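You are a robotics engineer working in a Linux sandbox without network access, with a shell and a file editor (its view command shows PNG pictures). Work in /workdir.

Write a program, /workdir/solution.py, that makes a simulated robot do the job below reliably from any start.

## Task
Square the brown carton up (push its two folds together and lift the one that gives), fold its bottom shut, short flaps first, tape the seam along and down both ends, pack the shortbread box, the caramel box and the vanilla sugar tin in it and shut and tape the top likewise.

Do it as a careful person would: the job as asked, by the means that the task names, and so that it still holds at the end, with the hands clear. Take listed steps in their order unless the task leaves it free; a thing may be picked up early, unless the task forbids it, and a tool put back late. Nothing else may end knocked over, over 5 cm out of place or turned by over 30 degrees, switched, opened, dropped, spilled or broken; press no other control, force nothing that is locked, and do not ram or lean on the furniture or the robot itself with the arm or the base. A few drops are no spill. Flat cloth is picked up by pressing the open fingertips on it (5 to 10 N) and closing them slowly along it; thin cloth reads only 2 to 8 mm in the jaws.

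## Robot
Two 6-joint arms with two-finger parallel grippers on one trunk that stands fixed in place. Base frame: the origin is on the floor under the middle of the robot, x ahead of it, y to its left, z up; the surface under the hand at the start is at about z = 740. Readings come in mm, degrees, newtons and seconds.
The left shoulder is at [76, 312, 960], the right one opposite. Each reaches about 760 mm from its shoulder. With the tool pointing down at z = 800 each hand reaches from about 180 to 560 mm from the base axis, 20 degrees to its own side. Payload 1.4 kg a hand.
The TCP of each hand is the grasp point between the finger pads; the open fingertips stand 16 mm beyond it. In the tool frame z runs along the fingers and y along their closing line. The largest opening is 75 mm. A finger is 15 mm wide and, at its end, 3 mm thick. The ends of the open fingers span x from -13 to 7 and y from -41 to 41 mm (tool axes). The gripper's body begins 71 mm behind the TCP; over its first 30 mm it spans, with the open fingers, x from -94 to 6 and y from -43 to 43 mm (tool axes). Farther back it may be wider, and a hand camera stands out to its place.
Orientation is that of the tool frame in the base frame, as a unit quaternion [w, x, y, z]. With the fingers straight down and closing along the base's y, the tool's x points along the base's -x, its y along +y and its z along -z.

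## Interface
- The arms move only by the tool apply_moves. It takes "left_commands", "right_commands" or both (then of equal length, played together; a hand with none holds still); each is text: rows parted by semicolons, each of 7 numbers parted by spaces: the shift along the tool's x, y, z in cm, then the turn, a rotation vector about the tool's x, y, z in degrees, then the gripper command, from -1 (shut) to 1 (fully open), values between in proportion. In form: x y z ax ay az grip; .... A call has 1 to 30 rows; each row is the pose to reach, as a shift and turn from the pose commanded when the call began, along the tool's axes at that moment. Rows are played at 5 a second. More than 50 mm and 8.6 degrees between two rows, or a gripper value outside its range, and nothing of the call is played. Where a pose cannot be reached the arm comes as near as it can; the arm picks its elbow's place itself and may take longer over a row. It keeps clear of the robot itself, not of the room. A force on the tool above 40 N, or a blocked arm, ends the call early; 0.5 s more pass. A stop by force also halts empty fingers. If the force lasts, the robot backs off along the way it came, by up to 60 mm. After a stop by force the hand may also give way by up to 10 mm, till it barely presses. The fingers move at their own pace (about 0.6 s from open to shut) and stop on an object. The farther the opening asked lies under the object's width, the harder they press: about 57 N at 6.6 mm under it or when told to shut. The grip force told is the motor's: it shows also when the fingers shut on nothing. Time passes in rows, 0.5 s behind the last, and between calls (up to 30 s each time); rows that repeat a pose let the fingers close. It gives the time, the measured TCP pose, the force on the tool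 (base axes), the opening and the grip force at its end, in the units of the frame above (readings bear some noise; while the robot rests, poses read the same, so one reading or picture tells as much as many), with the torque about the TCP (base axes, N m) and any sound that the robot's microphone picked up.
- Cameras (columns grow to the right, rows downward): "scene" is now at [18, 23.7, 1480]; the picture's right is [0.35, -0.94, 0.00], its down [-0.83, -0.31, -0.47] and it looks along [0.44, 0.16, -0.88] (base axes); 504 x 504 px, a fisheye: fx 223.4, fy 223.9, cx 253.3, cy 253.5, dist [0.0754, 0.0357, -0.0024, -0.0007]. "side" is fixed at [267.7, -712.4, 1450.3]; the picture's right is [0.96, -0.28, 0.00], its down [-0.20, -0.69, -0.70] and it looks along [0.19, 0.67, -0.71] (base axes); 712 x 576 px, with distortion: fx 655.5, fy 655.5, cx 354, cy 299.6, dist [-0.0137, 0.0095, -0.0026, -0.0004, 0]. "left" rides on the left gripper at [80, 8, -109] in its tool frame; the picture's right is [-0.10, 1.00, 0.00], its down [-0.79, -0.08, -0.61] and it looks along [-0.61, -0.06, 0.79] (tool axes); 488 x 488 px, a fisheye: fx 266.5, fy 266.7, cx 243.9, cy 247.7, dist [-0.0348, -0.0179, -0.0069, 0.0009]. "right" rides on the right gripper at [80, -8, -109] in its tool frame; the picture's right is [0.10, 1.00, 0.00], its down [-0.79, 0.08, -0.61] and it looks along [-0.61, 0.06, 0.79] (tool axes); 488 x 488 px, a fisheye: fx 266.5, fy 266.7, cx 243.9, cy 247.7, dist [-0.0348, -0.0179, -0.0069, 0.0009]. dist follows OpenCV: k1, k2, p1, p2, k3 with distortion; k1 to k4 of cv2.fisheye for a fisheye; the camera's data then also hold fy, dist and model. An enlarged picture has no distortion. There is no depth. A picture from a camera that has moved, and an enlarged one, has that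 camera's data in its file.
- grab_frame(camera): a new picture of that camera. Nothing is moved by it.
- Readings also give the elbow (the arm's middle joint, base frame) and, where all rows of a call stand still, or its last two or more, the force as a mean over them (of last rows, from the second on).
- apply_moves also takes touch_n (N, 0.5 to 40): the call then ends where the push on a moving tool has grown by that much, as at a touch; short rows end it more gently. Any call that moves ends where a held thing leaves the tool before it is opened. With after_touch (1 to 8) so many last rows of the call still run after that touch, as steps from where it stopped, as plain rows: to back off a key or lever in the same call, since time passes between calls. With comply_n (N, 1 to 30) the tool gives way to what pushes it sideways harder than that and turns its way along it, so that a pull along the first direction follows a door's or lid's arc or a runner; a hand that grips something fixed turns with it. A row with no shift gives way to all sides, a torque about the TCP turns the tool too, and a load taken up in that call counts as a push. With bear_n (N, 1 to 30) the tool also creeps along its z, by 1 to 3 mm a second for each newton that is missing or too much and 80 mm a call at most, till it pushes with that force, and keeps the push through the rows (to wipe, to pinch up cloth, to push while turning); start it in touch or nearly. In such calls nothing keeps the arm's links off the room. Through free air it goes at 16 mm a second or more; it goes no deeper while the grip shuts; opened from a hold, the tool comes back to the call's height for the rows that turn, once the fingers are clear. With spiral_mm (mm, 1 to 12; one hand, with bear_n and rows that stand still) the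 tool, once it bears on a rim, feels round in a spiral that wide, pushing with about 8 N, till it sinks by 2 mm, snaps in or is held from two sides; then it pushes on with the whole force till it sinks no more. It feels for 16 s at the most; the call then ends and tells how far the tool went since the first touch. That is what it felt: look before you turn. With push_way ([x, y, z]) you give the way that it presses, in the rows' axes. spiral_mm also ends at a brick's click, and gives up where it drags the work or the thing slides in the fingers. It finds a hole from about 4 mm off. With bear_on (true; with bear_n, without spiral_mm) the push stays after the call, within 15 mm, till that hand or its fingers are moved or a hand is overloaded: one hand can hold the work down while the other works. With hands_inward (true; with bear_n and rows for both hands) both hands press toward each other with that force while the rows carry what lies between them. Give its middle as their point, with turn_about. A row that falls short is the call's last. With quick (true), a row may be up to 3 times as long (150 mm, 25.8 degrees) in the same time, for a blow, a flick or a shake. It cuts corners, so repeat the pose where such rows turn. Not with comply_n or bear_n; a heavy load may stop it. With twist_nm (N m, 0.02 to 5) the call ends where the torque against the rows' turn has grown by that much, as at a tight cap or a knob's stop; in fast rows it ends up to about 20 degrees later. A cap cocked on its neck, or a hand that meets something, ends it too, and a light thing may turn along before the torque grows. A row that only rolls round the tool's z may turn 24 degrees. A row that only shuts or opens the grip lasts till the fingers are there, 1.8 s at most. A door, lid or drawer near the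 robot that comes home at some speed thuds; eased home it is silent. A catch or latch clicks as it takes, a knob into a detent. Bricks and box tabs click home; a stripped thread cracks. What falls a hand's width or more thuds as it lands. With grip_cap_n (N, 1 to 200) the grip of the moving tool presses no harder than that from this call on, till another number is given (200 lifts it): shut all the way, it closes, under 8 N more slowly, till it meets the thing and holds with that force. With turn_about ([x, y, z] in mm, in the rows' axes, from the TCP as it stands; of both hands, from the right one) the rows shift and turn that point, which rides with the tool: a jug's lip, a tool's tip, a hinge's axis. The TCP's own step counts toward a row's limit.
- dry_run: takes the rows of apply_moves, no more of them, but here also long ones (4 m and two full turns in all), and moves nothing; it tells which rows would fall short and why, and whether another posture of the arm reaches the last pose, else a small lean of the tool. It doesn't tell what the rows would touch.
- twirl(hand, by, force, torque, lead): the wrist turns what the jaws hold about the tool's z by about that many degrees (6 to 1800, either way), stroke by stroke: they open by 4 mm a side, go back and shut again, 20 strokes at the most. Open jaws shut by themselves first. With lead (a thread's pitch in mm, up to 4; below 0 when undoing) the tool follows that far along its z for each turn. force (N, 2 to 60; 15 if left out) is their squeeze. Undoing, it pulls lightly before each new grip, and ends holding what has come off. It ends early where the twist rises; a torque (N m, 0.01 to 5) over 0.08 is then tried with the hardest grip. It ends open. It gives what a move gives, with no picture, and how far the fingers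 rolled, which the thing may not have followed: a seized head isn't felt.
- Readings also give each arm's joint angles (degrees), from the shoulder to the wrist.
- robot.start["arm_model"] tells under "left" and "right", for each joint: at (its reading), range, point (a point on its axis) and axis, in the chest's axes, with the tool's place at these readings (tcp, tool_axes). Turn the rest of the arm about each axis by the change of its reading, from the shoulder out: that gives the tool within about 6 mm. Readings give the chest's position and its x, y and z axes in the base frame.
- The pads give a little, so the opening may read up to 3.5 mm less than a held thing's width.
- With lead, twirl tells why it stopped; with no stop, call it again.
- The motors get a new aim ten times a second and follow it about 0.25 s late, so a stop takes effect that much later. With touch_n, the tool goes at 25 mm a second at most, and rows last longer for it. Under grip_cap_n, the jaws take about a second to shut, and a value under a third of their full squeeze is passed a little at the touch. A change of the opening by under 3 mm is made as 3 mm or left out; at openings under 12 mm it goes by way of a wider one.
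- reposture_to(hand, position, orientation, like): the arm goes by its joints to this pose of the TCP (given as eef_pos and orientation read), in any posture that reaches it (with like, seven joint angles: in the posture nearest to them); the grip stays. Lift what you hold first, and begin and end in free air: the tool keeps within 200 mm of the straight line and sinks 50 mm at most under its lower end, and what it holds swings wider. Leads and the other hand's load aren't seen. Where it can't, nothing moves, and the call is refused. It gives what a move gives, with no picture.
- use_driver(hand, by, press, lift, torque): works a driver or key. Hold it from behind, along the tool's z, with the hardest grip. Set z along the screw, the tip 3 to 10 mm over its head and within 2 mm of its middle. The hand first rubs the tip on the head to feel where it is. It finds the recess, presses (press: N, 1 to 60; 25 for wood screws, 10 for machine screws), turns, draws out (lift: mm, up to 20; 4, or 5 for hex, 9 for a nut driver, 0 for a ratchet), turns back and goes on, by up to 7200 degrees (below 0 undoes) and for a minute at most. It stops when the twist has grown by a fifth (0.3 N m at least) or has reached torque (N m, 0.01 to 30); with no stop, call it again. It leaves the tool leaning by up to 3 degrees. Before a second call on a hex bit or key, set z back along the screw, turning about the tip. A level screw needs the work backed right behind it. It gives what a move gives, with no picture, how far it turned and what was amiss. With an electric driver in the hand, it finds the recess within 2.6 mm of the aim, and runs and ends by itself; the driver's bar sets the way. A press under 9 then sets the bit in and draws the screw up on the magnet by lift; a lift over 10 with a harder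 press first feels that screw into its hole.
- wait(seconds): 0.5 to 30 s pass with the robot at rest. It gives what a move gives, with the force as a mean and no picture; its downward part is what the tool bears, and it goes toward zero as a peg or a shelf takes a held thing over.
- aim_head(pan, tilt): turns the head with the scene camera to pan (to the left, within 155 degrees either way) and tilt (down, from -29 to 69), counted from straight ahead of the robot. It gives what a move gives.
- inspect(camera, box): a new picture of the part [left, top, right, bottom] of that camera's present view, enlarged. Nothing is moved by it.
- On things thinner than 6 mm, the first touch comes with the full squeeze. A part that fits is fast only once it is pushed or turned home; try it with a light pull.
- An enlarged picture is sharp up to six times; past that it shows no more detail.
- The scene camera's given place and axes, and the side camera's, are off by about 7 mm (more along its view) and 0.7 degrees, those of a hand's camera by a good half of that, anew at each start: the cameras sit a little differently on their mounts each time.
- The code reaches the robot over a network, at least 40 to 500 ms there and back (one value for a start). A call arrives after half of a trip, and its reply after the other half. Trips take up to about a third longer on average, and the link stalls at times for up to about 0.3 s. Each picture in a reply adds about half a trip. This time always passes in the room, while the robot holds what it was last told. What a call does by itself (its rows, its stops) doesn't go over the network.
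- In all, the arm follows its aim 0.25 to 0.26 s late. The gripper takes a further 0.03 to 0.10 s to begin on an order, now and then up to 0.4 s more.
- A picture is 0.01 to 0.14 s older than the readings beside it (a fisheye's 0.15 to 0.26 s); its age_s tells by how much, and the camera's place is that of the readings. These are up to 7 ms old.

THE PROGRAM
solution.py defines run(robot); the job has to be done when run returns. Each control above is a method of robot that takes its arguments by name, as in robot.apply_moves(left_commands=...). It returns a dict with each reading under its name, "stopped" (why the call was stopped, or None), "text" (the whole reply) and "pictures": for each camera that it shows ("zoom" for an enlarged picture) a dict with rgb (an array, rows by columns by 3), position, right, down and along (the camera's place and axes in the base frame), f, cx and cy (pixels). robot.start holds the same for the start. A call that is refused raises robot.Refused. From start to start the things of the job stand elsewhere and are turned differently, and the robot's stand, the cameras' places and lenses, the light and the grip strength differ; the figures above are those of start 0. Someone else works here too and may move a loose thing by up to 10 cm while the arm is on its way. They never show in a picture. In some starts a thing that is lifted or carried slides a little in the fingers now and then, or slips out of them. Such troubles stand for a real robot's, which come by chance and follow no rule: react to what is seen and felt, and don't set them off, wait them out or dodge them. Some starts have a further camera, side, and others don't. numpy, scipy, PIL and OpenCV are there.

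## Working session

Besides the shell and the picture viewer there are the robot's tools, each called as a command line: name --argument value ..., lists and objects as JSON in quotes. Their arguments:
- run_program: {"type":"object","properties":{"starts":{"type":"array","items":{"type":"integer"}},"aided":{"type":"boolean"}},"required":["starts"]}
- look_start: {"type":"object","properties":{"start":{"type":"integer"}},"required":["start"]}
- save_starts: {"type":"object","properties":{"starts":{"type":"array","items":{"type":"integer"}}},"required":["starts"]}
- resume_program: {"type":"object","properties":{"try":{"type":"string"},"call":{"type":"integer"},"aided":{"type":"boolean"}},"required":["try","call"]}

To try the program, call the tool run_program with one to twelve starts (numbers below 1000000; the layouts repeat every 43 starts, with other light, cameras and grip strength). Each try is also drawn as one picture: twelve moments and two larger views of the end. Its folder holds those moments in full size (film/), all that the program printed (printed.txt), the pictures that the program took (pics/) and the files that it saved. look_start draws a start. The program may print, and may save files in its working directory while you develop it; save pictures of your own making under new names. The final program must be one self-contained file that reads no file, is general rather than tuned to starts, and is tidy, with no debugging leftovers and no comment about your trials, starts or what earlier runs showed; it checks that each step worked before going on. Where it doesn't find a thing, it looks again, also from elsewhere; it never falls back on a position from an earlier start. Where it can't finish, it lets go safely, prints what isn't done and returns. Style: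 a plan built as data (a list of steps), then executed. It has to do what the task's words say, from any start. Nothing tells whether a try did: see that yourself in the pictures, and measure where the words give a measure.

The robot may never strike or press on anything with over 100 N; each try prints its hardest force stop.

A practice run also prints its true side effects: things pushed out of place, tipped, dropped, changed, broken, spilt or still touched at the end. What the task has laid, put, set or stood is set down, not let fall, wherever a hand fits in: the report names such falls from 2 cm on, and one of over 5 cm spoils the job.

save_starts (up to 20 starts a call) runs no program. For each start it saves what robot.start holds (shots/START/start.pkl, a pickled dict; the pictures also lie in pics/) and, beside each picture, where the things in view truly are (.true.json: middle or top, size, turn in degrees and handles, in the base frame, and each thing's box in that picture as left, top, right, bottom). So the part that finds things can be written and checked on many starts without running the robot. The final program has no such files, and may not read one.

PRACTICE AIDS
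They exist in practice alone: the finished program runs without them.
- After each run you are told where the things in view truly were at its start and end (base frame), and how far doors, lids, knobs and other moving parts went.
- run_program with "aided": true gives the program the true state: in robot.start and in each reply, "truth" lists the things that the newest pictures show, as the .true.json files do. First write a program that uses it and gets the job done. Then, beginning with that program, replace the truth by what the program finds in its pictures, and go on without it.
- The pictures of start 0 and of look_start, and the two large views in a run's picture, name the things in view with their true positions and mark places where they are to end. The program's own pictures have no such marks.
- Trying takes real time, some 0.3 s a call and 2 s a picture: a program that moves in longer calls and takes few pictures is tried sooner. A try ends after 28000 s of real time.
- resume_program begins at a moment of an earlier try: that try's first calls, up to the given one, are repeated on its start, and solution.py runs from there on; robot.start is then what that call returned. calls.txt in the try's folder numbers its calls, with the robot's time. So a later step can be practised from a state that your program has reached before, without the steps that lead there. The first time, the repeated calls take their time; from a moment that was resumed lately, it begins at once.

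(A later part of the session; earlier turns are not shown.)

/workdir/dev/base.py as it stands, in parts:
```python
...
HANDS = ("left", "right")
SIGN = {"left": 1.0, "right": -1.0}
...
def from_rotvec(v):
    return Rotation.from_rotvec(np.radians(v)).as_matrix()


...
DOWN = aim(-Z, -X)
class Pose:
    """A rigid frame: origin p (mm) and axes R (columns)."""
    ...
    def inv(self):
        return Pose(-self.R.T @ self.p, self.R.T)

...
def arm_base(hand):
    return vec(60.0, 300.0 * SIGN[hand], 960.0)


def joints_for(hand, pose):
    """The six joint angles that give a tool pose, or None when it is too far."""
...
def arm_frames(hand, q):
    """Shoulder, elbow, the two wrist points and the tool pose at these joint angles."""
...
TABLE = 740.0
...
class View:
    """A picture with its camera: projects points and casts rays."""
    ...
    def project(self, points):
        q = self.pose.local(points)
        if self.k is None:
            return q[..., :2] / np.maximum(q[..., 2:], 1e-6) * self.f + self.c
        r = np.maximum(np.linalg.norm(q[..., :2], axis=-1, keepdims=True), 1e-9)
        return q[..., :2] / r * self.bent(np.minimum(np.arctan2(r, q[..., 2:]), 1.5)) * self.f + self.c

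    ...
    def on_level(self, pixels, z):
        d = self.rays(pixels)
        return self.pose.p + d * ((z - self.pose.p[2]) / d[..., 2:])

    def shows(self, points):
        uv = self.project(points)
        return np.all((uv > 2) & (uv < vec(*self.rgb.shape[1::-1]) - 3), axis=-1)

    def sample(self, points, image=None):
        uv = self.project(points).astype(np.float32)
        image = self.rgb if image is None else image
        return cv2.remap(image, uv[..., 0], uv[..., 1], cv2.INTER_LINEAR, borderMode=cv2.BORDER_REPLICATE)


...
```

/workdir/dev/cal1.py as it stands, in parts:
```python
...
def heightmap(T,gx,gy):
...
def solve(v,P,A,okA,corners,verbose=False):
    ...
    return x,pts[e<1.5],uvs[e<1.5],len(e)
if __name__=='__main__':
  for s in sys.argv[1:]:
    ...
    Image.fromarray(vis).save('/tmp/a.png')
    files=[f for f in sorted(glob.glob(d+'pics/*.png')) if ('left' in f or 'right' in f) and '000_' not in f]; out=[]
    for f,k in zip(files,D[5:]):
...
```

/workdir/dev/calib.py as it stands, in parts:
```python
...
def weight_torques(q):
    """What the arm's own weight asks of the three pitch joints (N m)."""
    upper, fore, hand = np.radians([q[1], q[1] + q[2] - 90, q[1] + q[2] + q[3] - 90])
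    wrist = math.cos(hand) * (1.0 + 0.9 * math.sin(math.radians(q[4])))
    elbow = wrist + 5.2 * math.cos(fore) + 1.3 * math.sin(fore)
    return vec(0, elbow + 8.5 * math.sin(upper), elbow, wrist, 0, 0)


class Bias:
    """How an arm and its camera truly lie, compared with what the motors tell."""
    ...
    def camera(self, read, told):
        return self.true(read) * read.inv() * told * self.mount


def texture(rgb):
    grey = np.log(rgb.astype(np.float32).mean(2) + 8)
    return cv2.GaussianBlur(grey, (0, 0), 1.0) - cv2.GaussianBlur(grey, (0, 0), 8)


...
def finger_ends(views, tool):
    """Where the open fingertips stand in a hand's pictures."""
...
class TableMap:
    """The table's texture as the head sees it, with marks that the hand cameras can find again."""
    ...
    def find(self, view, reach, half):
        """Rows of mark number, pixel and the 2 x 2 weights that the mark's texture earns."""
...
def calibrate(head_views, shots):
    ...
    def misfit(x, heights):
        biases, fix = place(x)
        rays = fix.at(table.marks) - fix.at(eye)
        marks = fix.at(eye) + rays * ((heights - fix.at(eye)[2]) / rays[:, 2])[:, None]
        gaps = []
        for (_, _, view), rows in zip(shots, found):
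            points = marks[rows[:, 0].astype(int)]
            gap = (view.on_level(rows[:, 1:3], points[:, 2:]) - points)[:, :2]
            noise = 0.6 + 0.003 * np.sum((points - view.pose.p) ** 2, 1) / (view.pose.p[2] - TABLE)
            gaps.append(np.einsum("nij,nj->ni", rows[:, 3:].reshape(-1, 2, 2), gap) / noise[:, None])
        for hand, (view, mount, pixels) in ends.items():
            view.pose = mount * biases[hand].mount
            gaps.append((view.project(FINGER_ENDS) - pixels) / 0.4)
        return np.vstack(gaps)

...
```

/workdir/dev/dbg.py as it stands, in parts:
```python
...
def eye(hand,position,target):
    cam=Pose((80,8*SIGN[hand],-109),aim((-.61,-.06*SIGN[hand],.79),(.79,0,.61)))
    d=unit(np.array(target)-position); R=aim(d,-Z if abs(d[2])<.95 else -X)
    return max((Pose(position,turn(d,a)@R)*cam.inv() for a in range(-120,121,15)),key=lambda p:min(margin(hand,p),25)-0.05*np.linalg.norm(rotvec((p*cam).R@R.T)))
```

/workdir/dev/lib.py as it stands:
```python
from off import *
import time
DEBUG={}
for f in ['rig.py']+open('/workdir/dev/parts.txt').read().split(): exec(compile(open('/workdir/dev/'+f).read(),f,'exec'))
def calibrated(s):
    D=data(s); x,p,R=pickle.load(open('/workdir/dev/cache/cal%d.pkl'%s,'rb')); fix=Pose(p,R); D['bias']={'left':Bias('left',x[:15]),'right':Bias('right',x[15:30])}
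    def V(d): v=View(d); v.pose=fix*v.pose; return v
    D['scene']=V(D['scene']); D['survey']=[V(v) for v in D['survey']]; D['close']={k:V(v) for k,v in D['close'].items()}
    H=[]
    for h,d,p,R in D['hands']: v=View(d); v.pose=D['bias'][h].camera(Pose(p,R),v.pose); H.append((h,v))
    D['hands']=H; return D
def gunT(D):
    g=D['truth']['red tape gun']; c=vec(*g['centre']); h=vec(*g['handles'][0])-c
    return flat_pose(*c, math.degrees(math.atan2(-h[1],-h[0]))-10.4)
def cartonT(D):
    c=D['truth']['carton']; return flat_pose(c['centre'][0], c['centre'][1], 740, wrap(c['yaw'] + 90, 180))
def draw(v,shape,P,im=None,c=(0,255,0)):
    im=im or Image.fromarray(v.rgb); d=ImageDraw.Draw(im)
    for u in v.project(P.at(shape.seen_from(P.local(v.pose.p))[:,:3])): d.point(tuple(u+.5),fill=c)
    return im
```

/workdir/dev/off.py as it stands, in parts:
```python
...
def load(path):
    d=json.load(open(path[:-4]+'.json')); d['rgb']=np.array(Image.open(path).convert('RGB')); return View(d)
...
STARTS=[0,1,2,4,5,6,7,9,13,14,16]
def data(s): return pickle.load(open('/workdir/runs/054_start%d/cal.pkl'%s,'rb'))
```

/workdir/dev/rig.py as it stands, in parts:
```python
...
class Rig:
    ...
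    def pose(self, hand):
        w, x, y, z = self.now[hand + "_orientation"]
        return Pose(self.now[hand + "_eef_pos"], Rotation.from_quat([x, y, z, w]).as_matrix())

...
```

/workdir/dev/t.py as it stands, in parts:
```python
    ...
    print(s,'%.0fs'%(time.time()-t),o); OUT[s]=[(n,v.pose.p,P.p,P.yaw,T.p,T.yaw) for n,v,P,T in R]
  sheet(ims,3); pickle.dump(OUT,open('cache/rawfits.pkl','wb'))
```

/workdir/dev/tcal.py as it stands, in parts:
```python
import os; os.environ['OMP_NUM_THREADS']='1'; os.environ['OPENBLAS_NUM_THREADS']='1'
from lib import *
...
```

View /tmp/a.png

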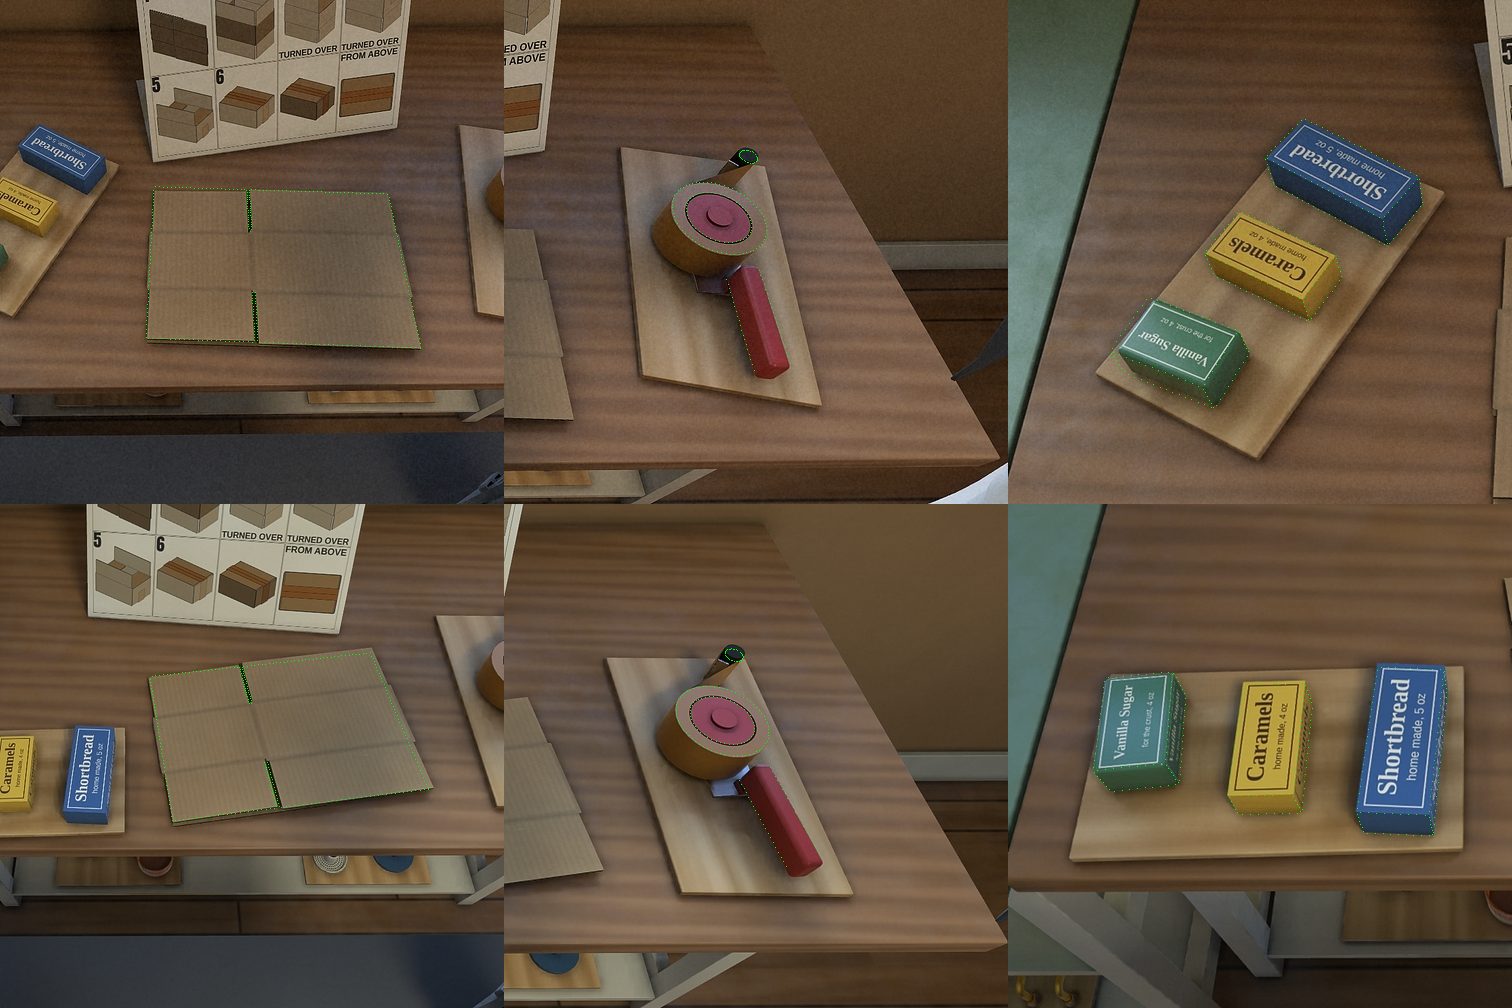

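```bash
cd /workdir/dev; cat > cal4.py <<'EOF'
import os; os.environ['OMP_NUM_THREADS']='1'; os.environ['OPENBLAS_NUM_THREADS']='1'
from lib import *
import cal1
def truefix():
    F=pickle.load(open('cache/rawfits.pkl','rb')); S=list(F)
    def res(x):
        o=[x[:4]/5]
        for i,s in enumerate(S):
            h=x[4+6*i:10+6*i]; o.append(h/(4,4,7,.5,.5,.5))
            for n,e,p,yaw,t,ty in F[s]:
                d=from_rotvec(h[3:])@(p-e); q=e+h[:3]+d*(p[2]-e[2]-h[2])/d[2]
                o.append((q-t)[:2]-(x[:2] if n=='c' else x[2:4] if n=='g' else 0))
        return np.concatenate(o)
    r=optimize.least_squares(res,np.zeros(4+6*len(S)),loss='soft_l1',f_scale=1.5); print('model offsets',r.x[:4])
    return {s:r.x[4+6*i:10+6*i] for i,s in enumerate(S)}
def collect(s,h6):
    D=data(s); V=[View(v) for v in D['survey']]; eye=V[0].pose.p; fix=Pose(eye+h6[:3],from_rotvec(h6[3:]))*Pose(-eye)
    for v in V: v.pose=fix*v.pose
    T={t['name']:t for t in D['truth'].values()}; tm=TableMap(V)
    H,ok=cal1.heightmap(T,tm.points[...,0],tm.points[...,1]); tm.points[...,2]=H; tm.image[:]=0
    for v in V[::-1]:
        sh=ndimage.binary_erosion(v.shows(tm.points),iterations=4); tm.image[sh]=texture(v.sample(tm.points))[sh]
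    ok&=tm.image!=0; ok&=tm.points[...,0]>315
    c=cv2.goodFeaturesToTrack(tm.image,800,0.002,7,mask=cv2.erode(ok.astype(np.uint8),np.ones((7,7))),blockSize=9); tm.cells=c[:,0,::-1].astype(int); tm.marks=tm.points[tuple(tm.cells.T)]
    shots=[(h,Pose(p,R),View(v)) for h,v,p,R in D['hands']]
    if s==14:
        d='/workdir/runs/053_start14/'; K=pickle.load(open(d+'cal.pkl','rb'))[5:]
        shots+=[(k['cam'],Pose(*k['tcp'][k['cam']]),load(f)) for f,k in zip([f for f in sorted(glob.glob(d+'pics/*.png')) if ('left' in f or 'right' in f) and '000_' not in f],K)]
    ends={}
    for h in HANDS: own=[k for k in shots if k[0]==h]; ends[h]=finger_ends([k[2] for k in own],own[0][1])
    x=pickle.load(open('cache/cal%d.pkl'%s,'rb'))[0]; B={'left':Bias('left',x[:15]),'right':Bias('right',x[15:30])}; O=[]
    for h,read,v in shots:
        mount=read.inv()*v.pose; v.pose=B[h].camera(read,v.pose); rows=tm.find(v,22,10); v.rgb=None
        if len(rows)>8: O.append((h,joints_for(h,read),mount,v,tm.marks[rows[:,0].astype(int)],rows[:,1:3],rows[:,3:].reshape(-1,2,2)))
    return O,ends
if __name__=='__main__':
    TF=truefix()
    for s in STARTS: print(s,TF[s],'fitted',pickle.load(open('cache/cal%d.pkl'%s,'rb'))[0][30:])
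    pickle.dump((TF,{s:collect(s,TF[s]) for s in STARTS}),open('cache/obs.pkl','wb'))
EOF
python3 cal4.py
cat > cal5.py <<'EOF'
from cal4 import *
from multiprocessing import Pool
TF,OBS=pickle.load(open('cache/obs.pkl','rb'))
def model(h,q,x):
    g=weight_torques(q); dq=x[:6]+np.r_[0,x[6:9],0,0]*g; dq[4]+=x[20]*math.sin(math.radians(q[1]+q[2]+q[3]-90))*math.cos(math.radians(q[4]))
    dq+=x[21:27]*(q-(25,10,110,45,90,0))/100
    b=arm_base(h); return Pose(b+x[15:18],from_rotvec(np.r_[x[18:20],0]))*Pose(-b)*arm_frames(h,q+dq)[4]
def fitarm(a):
    s,h,terms=a; O=[o for o in OBS[s][0] if o[0]==h]; ends=OBS[s][1][h]
    sp=np.r_[2,2,2,3,3,3,.3,.3,1,5,5,5,.5,.5,.5,[8*('p' in terms)]*3,[1*('t' in terms)]*2,1*('w' in terms),[1*('s' in terms)]*6]+1e-7
    def res(z):
        x=z*sp; m=Pose(x[9:12],from_rotvec(x[12:15])); out=[]
        for _,q,mount,v,P,uv,W in O:
            v.pose=model(h,q,x)*mount*m; noise=0.6+0.003*np.sum((P-v.pose.p)**2,1)/(v.pose.p[2]-TABLE)
            out.append((np.einsum('nij,nj->ni',W,(v.on_level(uv,P[:,2:])-P)[:,:2])/noise[:,None]).ravel())
        v.pose=mount*m; e=((v.project(FINGER_ENDS)-ends)/.5).ravel()
        return np.concatenate(out),e
    z=np.zeros(27)
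    for f in (15,8,4,2,1.5,1,1,1,1):
        r,e=res(z); w=np.repeat(1/(1+(r.reshape(-1,2)**2).sum(1)/f**2),2); J=np.array([np.concatenate(res(z+d*.01))-np.r_[r,e] for d in np.eye(27)]).T/.01; w=np.r_[w,1,1,1,1]
        z-=np.linalg.solve(np.eye(27)+J.T@(J*w[:,None]),z+J.T@(w*np.r_[r,e]))
    r,e=res(z); return z*sp,np.log1p((r.reshape(-1,2)**2).sum(1)).mean(),len(r)//2
if __name__=='__main__':
    A=[(s,h) for s in STARTS for h in HANDS]
    for terms in ('','p','t','pt','w','s','ptws'):
        R=Pool(2).map(fitarm,[a+(terms,) for a in A]); Xs=np.array([r[0] for r in R]); np.set_printoptions(precision=2)
        print(terms or '-','cost %.3f'%np.mean([r[1] for r in R]),'n',np.mean([r[2] for r in R]).round())
        if terms in('','ptws'): print('  mean',Xs.mean(0),'\n  sd',Xs.std(0))
        np.set_printoptions(precision=1)
        if terms=='pt':
            for i in range(0,len(A),2): print('   ',A[i][0],'L',Xs[i,0].round(1),Xs[i,15:20],'R',Xs[i+1,0].round(1),Xs[i+1,15:20])
EOF
time python3 cal5.py
```

```text
model offsets [ 3.4 -2.   0.1 -1.3]
0 [ 2.6 -2.  -5.1  0.1 -0.4 -0.4] fitted [ 5.3  0.8  1.3  0.2  0.4 -0.4]
1 [ 4.7  1.8 -3.4  0.3 -0.2  0.5] fitted [ 1.3  2.3 -0.3  0.3  0.6 -0.2]
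2 [-1.2  6.   9.2 -0.1  0.3 -0.3] fitted [11.5 12.2 10.9 -0.2  0.7 -1. ]
4 [-2.1  1.   3.4 -0.   0.   0.4] fitted [-3.7  6.9 13.  -0.2  1.1 -0.8]
5 [ 2.   1.1 -5.3 -0.  -0.1  0.7] fitted [ 7.9 10.6 -6.3 -0.4  0.3 -0.3]
6 [  3.1  -2.6 -19.6   0.2  -0.2   0.1] fitted [  4.9   0.9 -19.8   0.1   0.8   0.1]
7 [-3.9  0.4  2.   0.2  0.4  0.4] fitted [ 0.9  4.8  1.3 -0.   0.6  1.2]
9 [-2.  -1.7  7.6 -0.1  0.1  0.4] fitted [ -5.1 -10.1   8.9   0.3   0.8   0.2]
13 [  0.3  -1.6 -10.9  -0.    0.   -0.2] fitted [ -6.6   2.4 -11.3  -0.3   0.2  -1.1]
14 [-2.3  0.1  8.7 -0.2 -0.2 -0.1] fitted [-6.3  0.8  9.5 -0.1  0.5 -1.8]
16 [ 2.1 -0.5 -4.8 -0.1 -0.2  0.1] fitted [ 2.6  5.7 -2.  -0.4  0.6 -1.3]
- cost 1.304 n 1142.0
  mean [-0.37  0.47 -0.97  0.93  0.08 -0.36  0.01  0.03  0.22  0.12  1.09 -1.01  0.16 -0.06  0.2   0.   -0.    0.   -0.   -0.   -0.   -0.   -0.    0.   -0.   -0.   -0.  ] 
  sd [0.73 1.62 2.51 2.53 1.56 2.33 0.08 0.23 0.42 2.27 2.7  5.18 0.41 0.41 0.32 0.   0.   0.   0.   0.   0.   0.   0.   0.   0.   0.   0.  ]
p cost 1.052 n 1142.0
t cost 1.144 n 1142.0
pt cost 0.991 n 1142.0
    0 L 0.0 [ 3.8 -3.2 -4.6  0.1 -0.7] R -0.2 [ 5.9 -2.5 -4.2 -0.6 -0.4]
    1 L -0.6 [ 8.9 -0.9 -4.9  0.4 -0.5] R -0.4 [13.3 -4.5 -6.5 -0.2 -1.3]
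    2 L -0.7 [-13.9  -9.7   1.6   0.5  -0.3] R 1.0 [-2.8 -1.7  3.1 -0.2  0.4]
    4 L 0.2 [ 1.8 -3.1 -0.5  0.2 -0.9] R 0.8 [19.8  1.5 -9.4 -0.2 -0.7]
    5 L -0.8 [-7.6 -6.6  0.5  0.6 -0.7] R 0.2 [ 4.7 -2.2  0.2 -0.4  0.1]
    6 L -0.1 [ 8.5 -3.6  2.4  0.7 -0.8] R 0.5 [ 2.   1.4  1.8 -0.2 -1.4]
    7 L -0.2 [ 1.2 -2.7 -2.2  0.3 -0.6] R 0.0 [-2.3 -2.9 -1.  -0.4  0.4]
    9 L -1.0 [11.2  5.3 -1.3  0.   0.2] R -0.1 [11.9 -6.  -1.8 -0.5 -1.2]
    13 L 0.1 [ 3.2 -1.9  0.2  0.2 -0.3] R 0.3 [ 9.8  0.1 -3.8  0.1 -1.1]
    14 L -1.5 [ 2.8 -0.7 -5.1  0.2 -1.1] R 0.9 [23.9  1.8 -6.2 -0.9 -0.5]
    16 L -0.9 [ 2.6 -1.9 -1.4  0.4 -0.6] R 0.6 [16.1 -2.8 -4.3 -0.1 -0.9]
w cost 1.280 n 1142.0
s cost 1.196 n 1142.0
ptws cost 0.953 n 1142.0
  mean [-0.02 -0.36  1.55  0.2  -0.18  0.    0.08 -0.18  0.62  0.04  0.69 -1.07  0.03  0.01  0.12  4.59 -2.26 -1.69  0.01 -0.97 -0.4  -0.07 -0.23 -0.25 -0.29 -1.18 -0.03] 
  sd [0.66 0.59 0.67 1.93 1.5  2.31 0.04 0.1  0.17 1.91 2.48 4.7  0.3  0.36 0.22 8.55 3.05 2.56 0.28 0.52 0.33 0.26 0.46 0.44 0.52 0.35 0.12]
real	1m4.859s
user	1m42.306s
sys	0m0.302s
```

```bash
cd /workdir/dev; cat > cal6.py <<'EOF'
from cal5 import *
if __name__=='__main__':
    A=[(s,h) for s in STARTS for h in HANDS]
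    R=Pool(2).map(fitarm,[a+('pt',) for a in A]); Xs=np.array([r[0] for r in R]); pickle.dump(Xs,open('cache/xs.pkl','wb'))
    np.set_printoptions(precision=1)
    for (s,h),x in zip(A,Xs):
        st=data(s)['start']; w,a,b,c=st[h+'_orientation']; P=Pose(st[h+'_eef_pos'],Rotation.from_quat([a,b,c,w]).as_matrix()); q=joints_for(h,P)
        e=lambda P:model(h,joints_for(h,P),x).p-P.p
        print(s,h[0],'off',x[:6],'t',x[15:18],'start',P.p.round(),e(P),'mid',e(Pose((400,SIGN[h]*200,800),DOWN)),e(Pose((400,0,800),DOWN)))
    for z in (760,850,950):
      for xx in (300,400):
        print(z,xx,*[np.std([(model(h,joints_for(h,P),x).p-P.p)*(1,SIGN[h],1) for (s,h),x in zip(A,Xs) for P in [Pose((xx,SIGN[h]*y,z),DOWN)]],axis=0) for y in (0,150,300,450)])
EOF
python3 cal6.py; python3 -c "
from off import *
print(data(14)['start']['arm_model']['right'])" | cut -c1-1500
```

```text
0 l off [ 0.  -0.8  1.6 -0.   0.9 -0.3] t [ 3.8 -3.2 -4.6] start [319. 533. 953.] [ 1.1 -2.2 -2.6] mid [ 2.2  0.6 -3.5] [ 4.3  1.3 -6.2]
0 r off [-0.2 -1.6  2.3 -0.1 -1.5  1.6] t [ 5.9 -2.5 -4.2] start [ 311. -118.  953.] [ 1.7 -0.  -2.6] mid [ 2.2 -1.  -2. ] [ 3.1 -2.6 -4.7]
1 l off [-0.6 -0.3  0.9  2.4 -1.9 -3.8] t [ 8.9 -0.9 -4.9] start [ 220.  503. 1021.] [ 2.7 -8.5 -2.5] mid [-1.8  3.9 -1.5] [ 0.7  9.1 -3.4]
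1 r off [-0.4 -0.1  2.3  2.  -2.1  1.4] t [13.3 -4.5 -6.5] start [324. -76. 952.] [ 2.4 -6.8 -4.8] mid [ 0.7 -4.3 -3.6] [  3.9 -10.4  -6.7]
2 l off [-0.7 -1.9  2.4 -4.1  1.  -2.6] t [-13.9  -9.7   1.6] start [ 287.  426. 1007.] [-5.6  2.7  2.9] mid [-0.3 -2.1 -0.3] [ 2.3 -7.4 -3.5]
2 r off [ 1.  -1.4  1.8 -3.2  1.5  0.5] t [-2.8 -1.7  3.1] start [ 293. -160. 1014.] [ 5.6  3.5 -0.9] mid [ 3.7  2.1 -1.9] [ 1.1  6.6 -3.7]
4 l off [ 0.2 -0.3  1.6 -0.9  1.4 -0.2] t [ 1.8 -3.1 -0.5] start [351. 494. 952.] [ 0.4 -0.6 -1.2] mid [ 1.   1.4 -2.4] [ 3.4  1.6 -6.2]
4 r off [ 0.8 -1.   1.5  3.7  1.3 -2.4] t [19.8  1.5 -9.4] start [ 285. -174. 1016.] [ 2.5 -8.5 -5. ] mid [ 2.3 -5.2 -3.5] [  5.3 -11.1  -6. ]
5 l off [-0.8 -0.7  1.9 -2.8 -1.8 -3. ] t [-7.6 -6.6  0.5] start [ 327.  223. 1003.] [ 0.5 -7.9 -0.2] mid [ 0.8 -4.  -0.3] [ 1.7 -6.1 -2.9]
5 r off [ 0.2 -1.4  1.5 -0.5  0.4  3. ] t [ 4.7 -2.2  0.2] start [271. -22. 953.] [ 4.4 -0.5 -1. ] mid [ 3.4 -1.3 -0.4] [ 4.  -1.  -2.5]
6 l off [-0.1 -0.1  1.9  0.9 -0.2 -3.4] t [ 8.5 -3.6  2.4] start [312. 117. 953.] [ 2.4  3.4 -0.4] mid [-0.1  4.2  1.2] [ 3.4  7.7 -3.2]
6 r off [ 0.5  0.6  2.5 -1.3  2.  -0.7] t [2.  1.4 1.8] start [ 317. -105.  953.] [ 3.7 -2.  -3.4] mid [ 0.6 -4.  -1.3] [ 3.9 -4.  -5. ]
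7 l off [-0.2 -0.5  1.1 -0.3  0.  -0.1] t [ 1.2 -2.7 -2.2] start [263. 586. 954.] [ 0.7 -1.4 -0.7] mid [ 1.8 -0.2 -2.4] [ 2.9  0.1 -5.5]
7 r off [ 0.  -1.6  1.6 -1.7 -0.4  1.4] t [-2.3 -2.9 -1. ] start [272. -20. 952.] [ 0.6  3.3 -0.7] mid [ 2.4 -0.1 -1.5] [ 1.3  2.5 -2.4]
9 l off [-1.  -0.7  1.   1.6 -2.4  4.4] t [11.2  5.3 -1.3] start [349. 182. 954.] [ 2.2  2.9 -0.5] mid [ 0.8  3.1 -0.9] [ 3.9  7.8 -1.6]
9 r off [-0.1  1.   0.5  1.7 -1.9  2.9] t [11.9 -6.  -1.8] start [ 317. -106.  954.] [ 4.  -3.6 -3.2] mid [ 3.4 -3.7 -2.4] [ 4.  -8.7 -7.1]
13 l off [ 0.1 -1.   2.  -0.4  0.3  1.9] t [ 3.2 -1.9  0.2] start [273. 447. 999.] [ 1.  -4.5  0.2] mid [-0.6 -1.6 -1.1] [ 1.  -0.8 -3.6]
13 r off [ 0.3  0.5  0.8  1.8  0.9 -1.1] t [ 9.8  0.1 -3.8] start [ 253. -103. 1013.] [ 3.1 -7.  -3.9] mid [ 0.4 -4.5 -2.8] [ 2.9 -8.5 -5.7]
14 l off [-1.5 -0.7  1.   0.3 -2.6  4.1] t [ 2.8 -0.7 -5.1] start [289. 267. 995.] [-1.8 -4.9 -1.5] mid [ 0.9  0.  -0.4] [ 5.   3.3 -2.2]
14 r off [ 0.9 -1.1  0.9  4.2  2.2 -2.2] t [23.9  1.8 -6.2] start [270. -49. 993.] [  9.7 -15.   -5.8] mid [ 5.3 -8.4 -0.6] [  8.5 -14.5  -5.5]
16 l off [-0.9 -0.8  1.7 -0.1 -2.   0.8] t [ 2.6 -1.9 -1.4] start [261. 466. 986.] [ 1.1 -5.4 -0.4] mid [ 0.1 -0.4 -0.8] [ 2.8  1.9 -3.5]
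16 r off [ 0.6 -0.5  2.3  2.   0.3 -0.6] t [16.1 -2.8 -4.3] start [ 306. -132. 1008.] [ 4.8 -7.  -2.4] mid [ 3.2 -4.8 -2. ] [ 5.4 -9.1 -4.5]
760 300 [2.7 7.2 1.9] [2.1 5.1 1.4] [2.2 2.3 1.5] [3.2 3.8 2.1]
760 400 [1.9 6.  1.6] [1.6 3.8 1.2] [2.  1.5 1.4] [2.9 3.  2.1]
850 300 [2.4 7.1 1.9] [1.9 5.  1.3] [2.  2.3 1.4] [3.1 3.6 2.1]
850 400 [1.6 5.9 1.6] [1.5 3.8 1.2] [2.  1.5 1.4] [2.9 2.9 2. ]
950 300 [2.3 7.  1.9] [1.9 5.  1.3] [2.1 2.3 1.3] [3.1 3.6 2. ]
{'at': [44.77, 18.53, 0.0, 80.02, 81.09, 90.11, 44.65], 'range': [[-148.0, 173.0], [-88.0, 118.0], [0.0, 0.0], [2.0, 175.0], [-88.0, 88.0], [2.0, 178.0], [-118.0, 118.0]], 'point': [[60.0, -300.0, -40.9], [74.2, -285.9, 0.0], [74.2, -285.9, 0.0], [133.8, -226.8, 250.3], [312.1, -49.9, 273.2], [340.5, -21.8, 199.4], [312.6, -49.5, 163.9]], 'axis': [[0.0, 0.0, 1.0], [-0.7042, 0.71, 0.0], [0.0, 0.0, 0.0], [-0.7042, 0.71, 0.0], [-0.7042, 0.71, 0.0], [-0.71, -0.7042, -0.0062], [0.0057, 0.0031, -1.0]], 'slides': [False, False, False, False, False, False, False], 'tcp': [269.4, -49.2, 32.6], 'tool_axes': [[-1.0, -0.0021, -0.0057], [-0.0021, 1.0, 0.0031], [0.0057, 0.0031, -1.0]]}Traceback (most recent call last):
  File "/workdir/dev/cal6.py", line 12, in <module>
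    print(z,xx,*[np.std([(model(h,joints_for(h,P),x).p-P.p)*(1,SIGN[h],1) for (s,h),x in zip(A,Xs) for P in [Pose((xx,SIGN[h]*y,z),DOWN)]],axis=0) for y in (0,150,300,450)])
                          ~~~~~^^^^^^^^^^^^^^^^^^^^^
  File "/workdir/dev/cal5.py", line 5, in model
    g=weight_torques(q); dq=x[:6]+np.r_[0,x[6:9],0,0]*g; dq[4]+=x[20]*math.sin(math.radians(q[1]+q[2]+q[3]-90))*math.cos(math.radians(q[4]))
  File "calib.py", line 11, in weight_torques
    upper, fore, hand = np.radians([q[1], q[1] + q[2] - 90, q[1] + q[2] + q[3] - 90])
                                    ~^^^
TypeError: 'NoneType' object is not subscriptable
```

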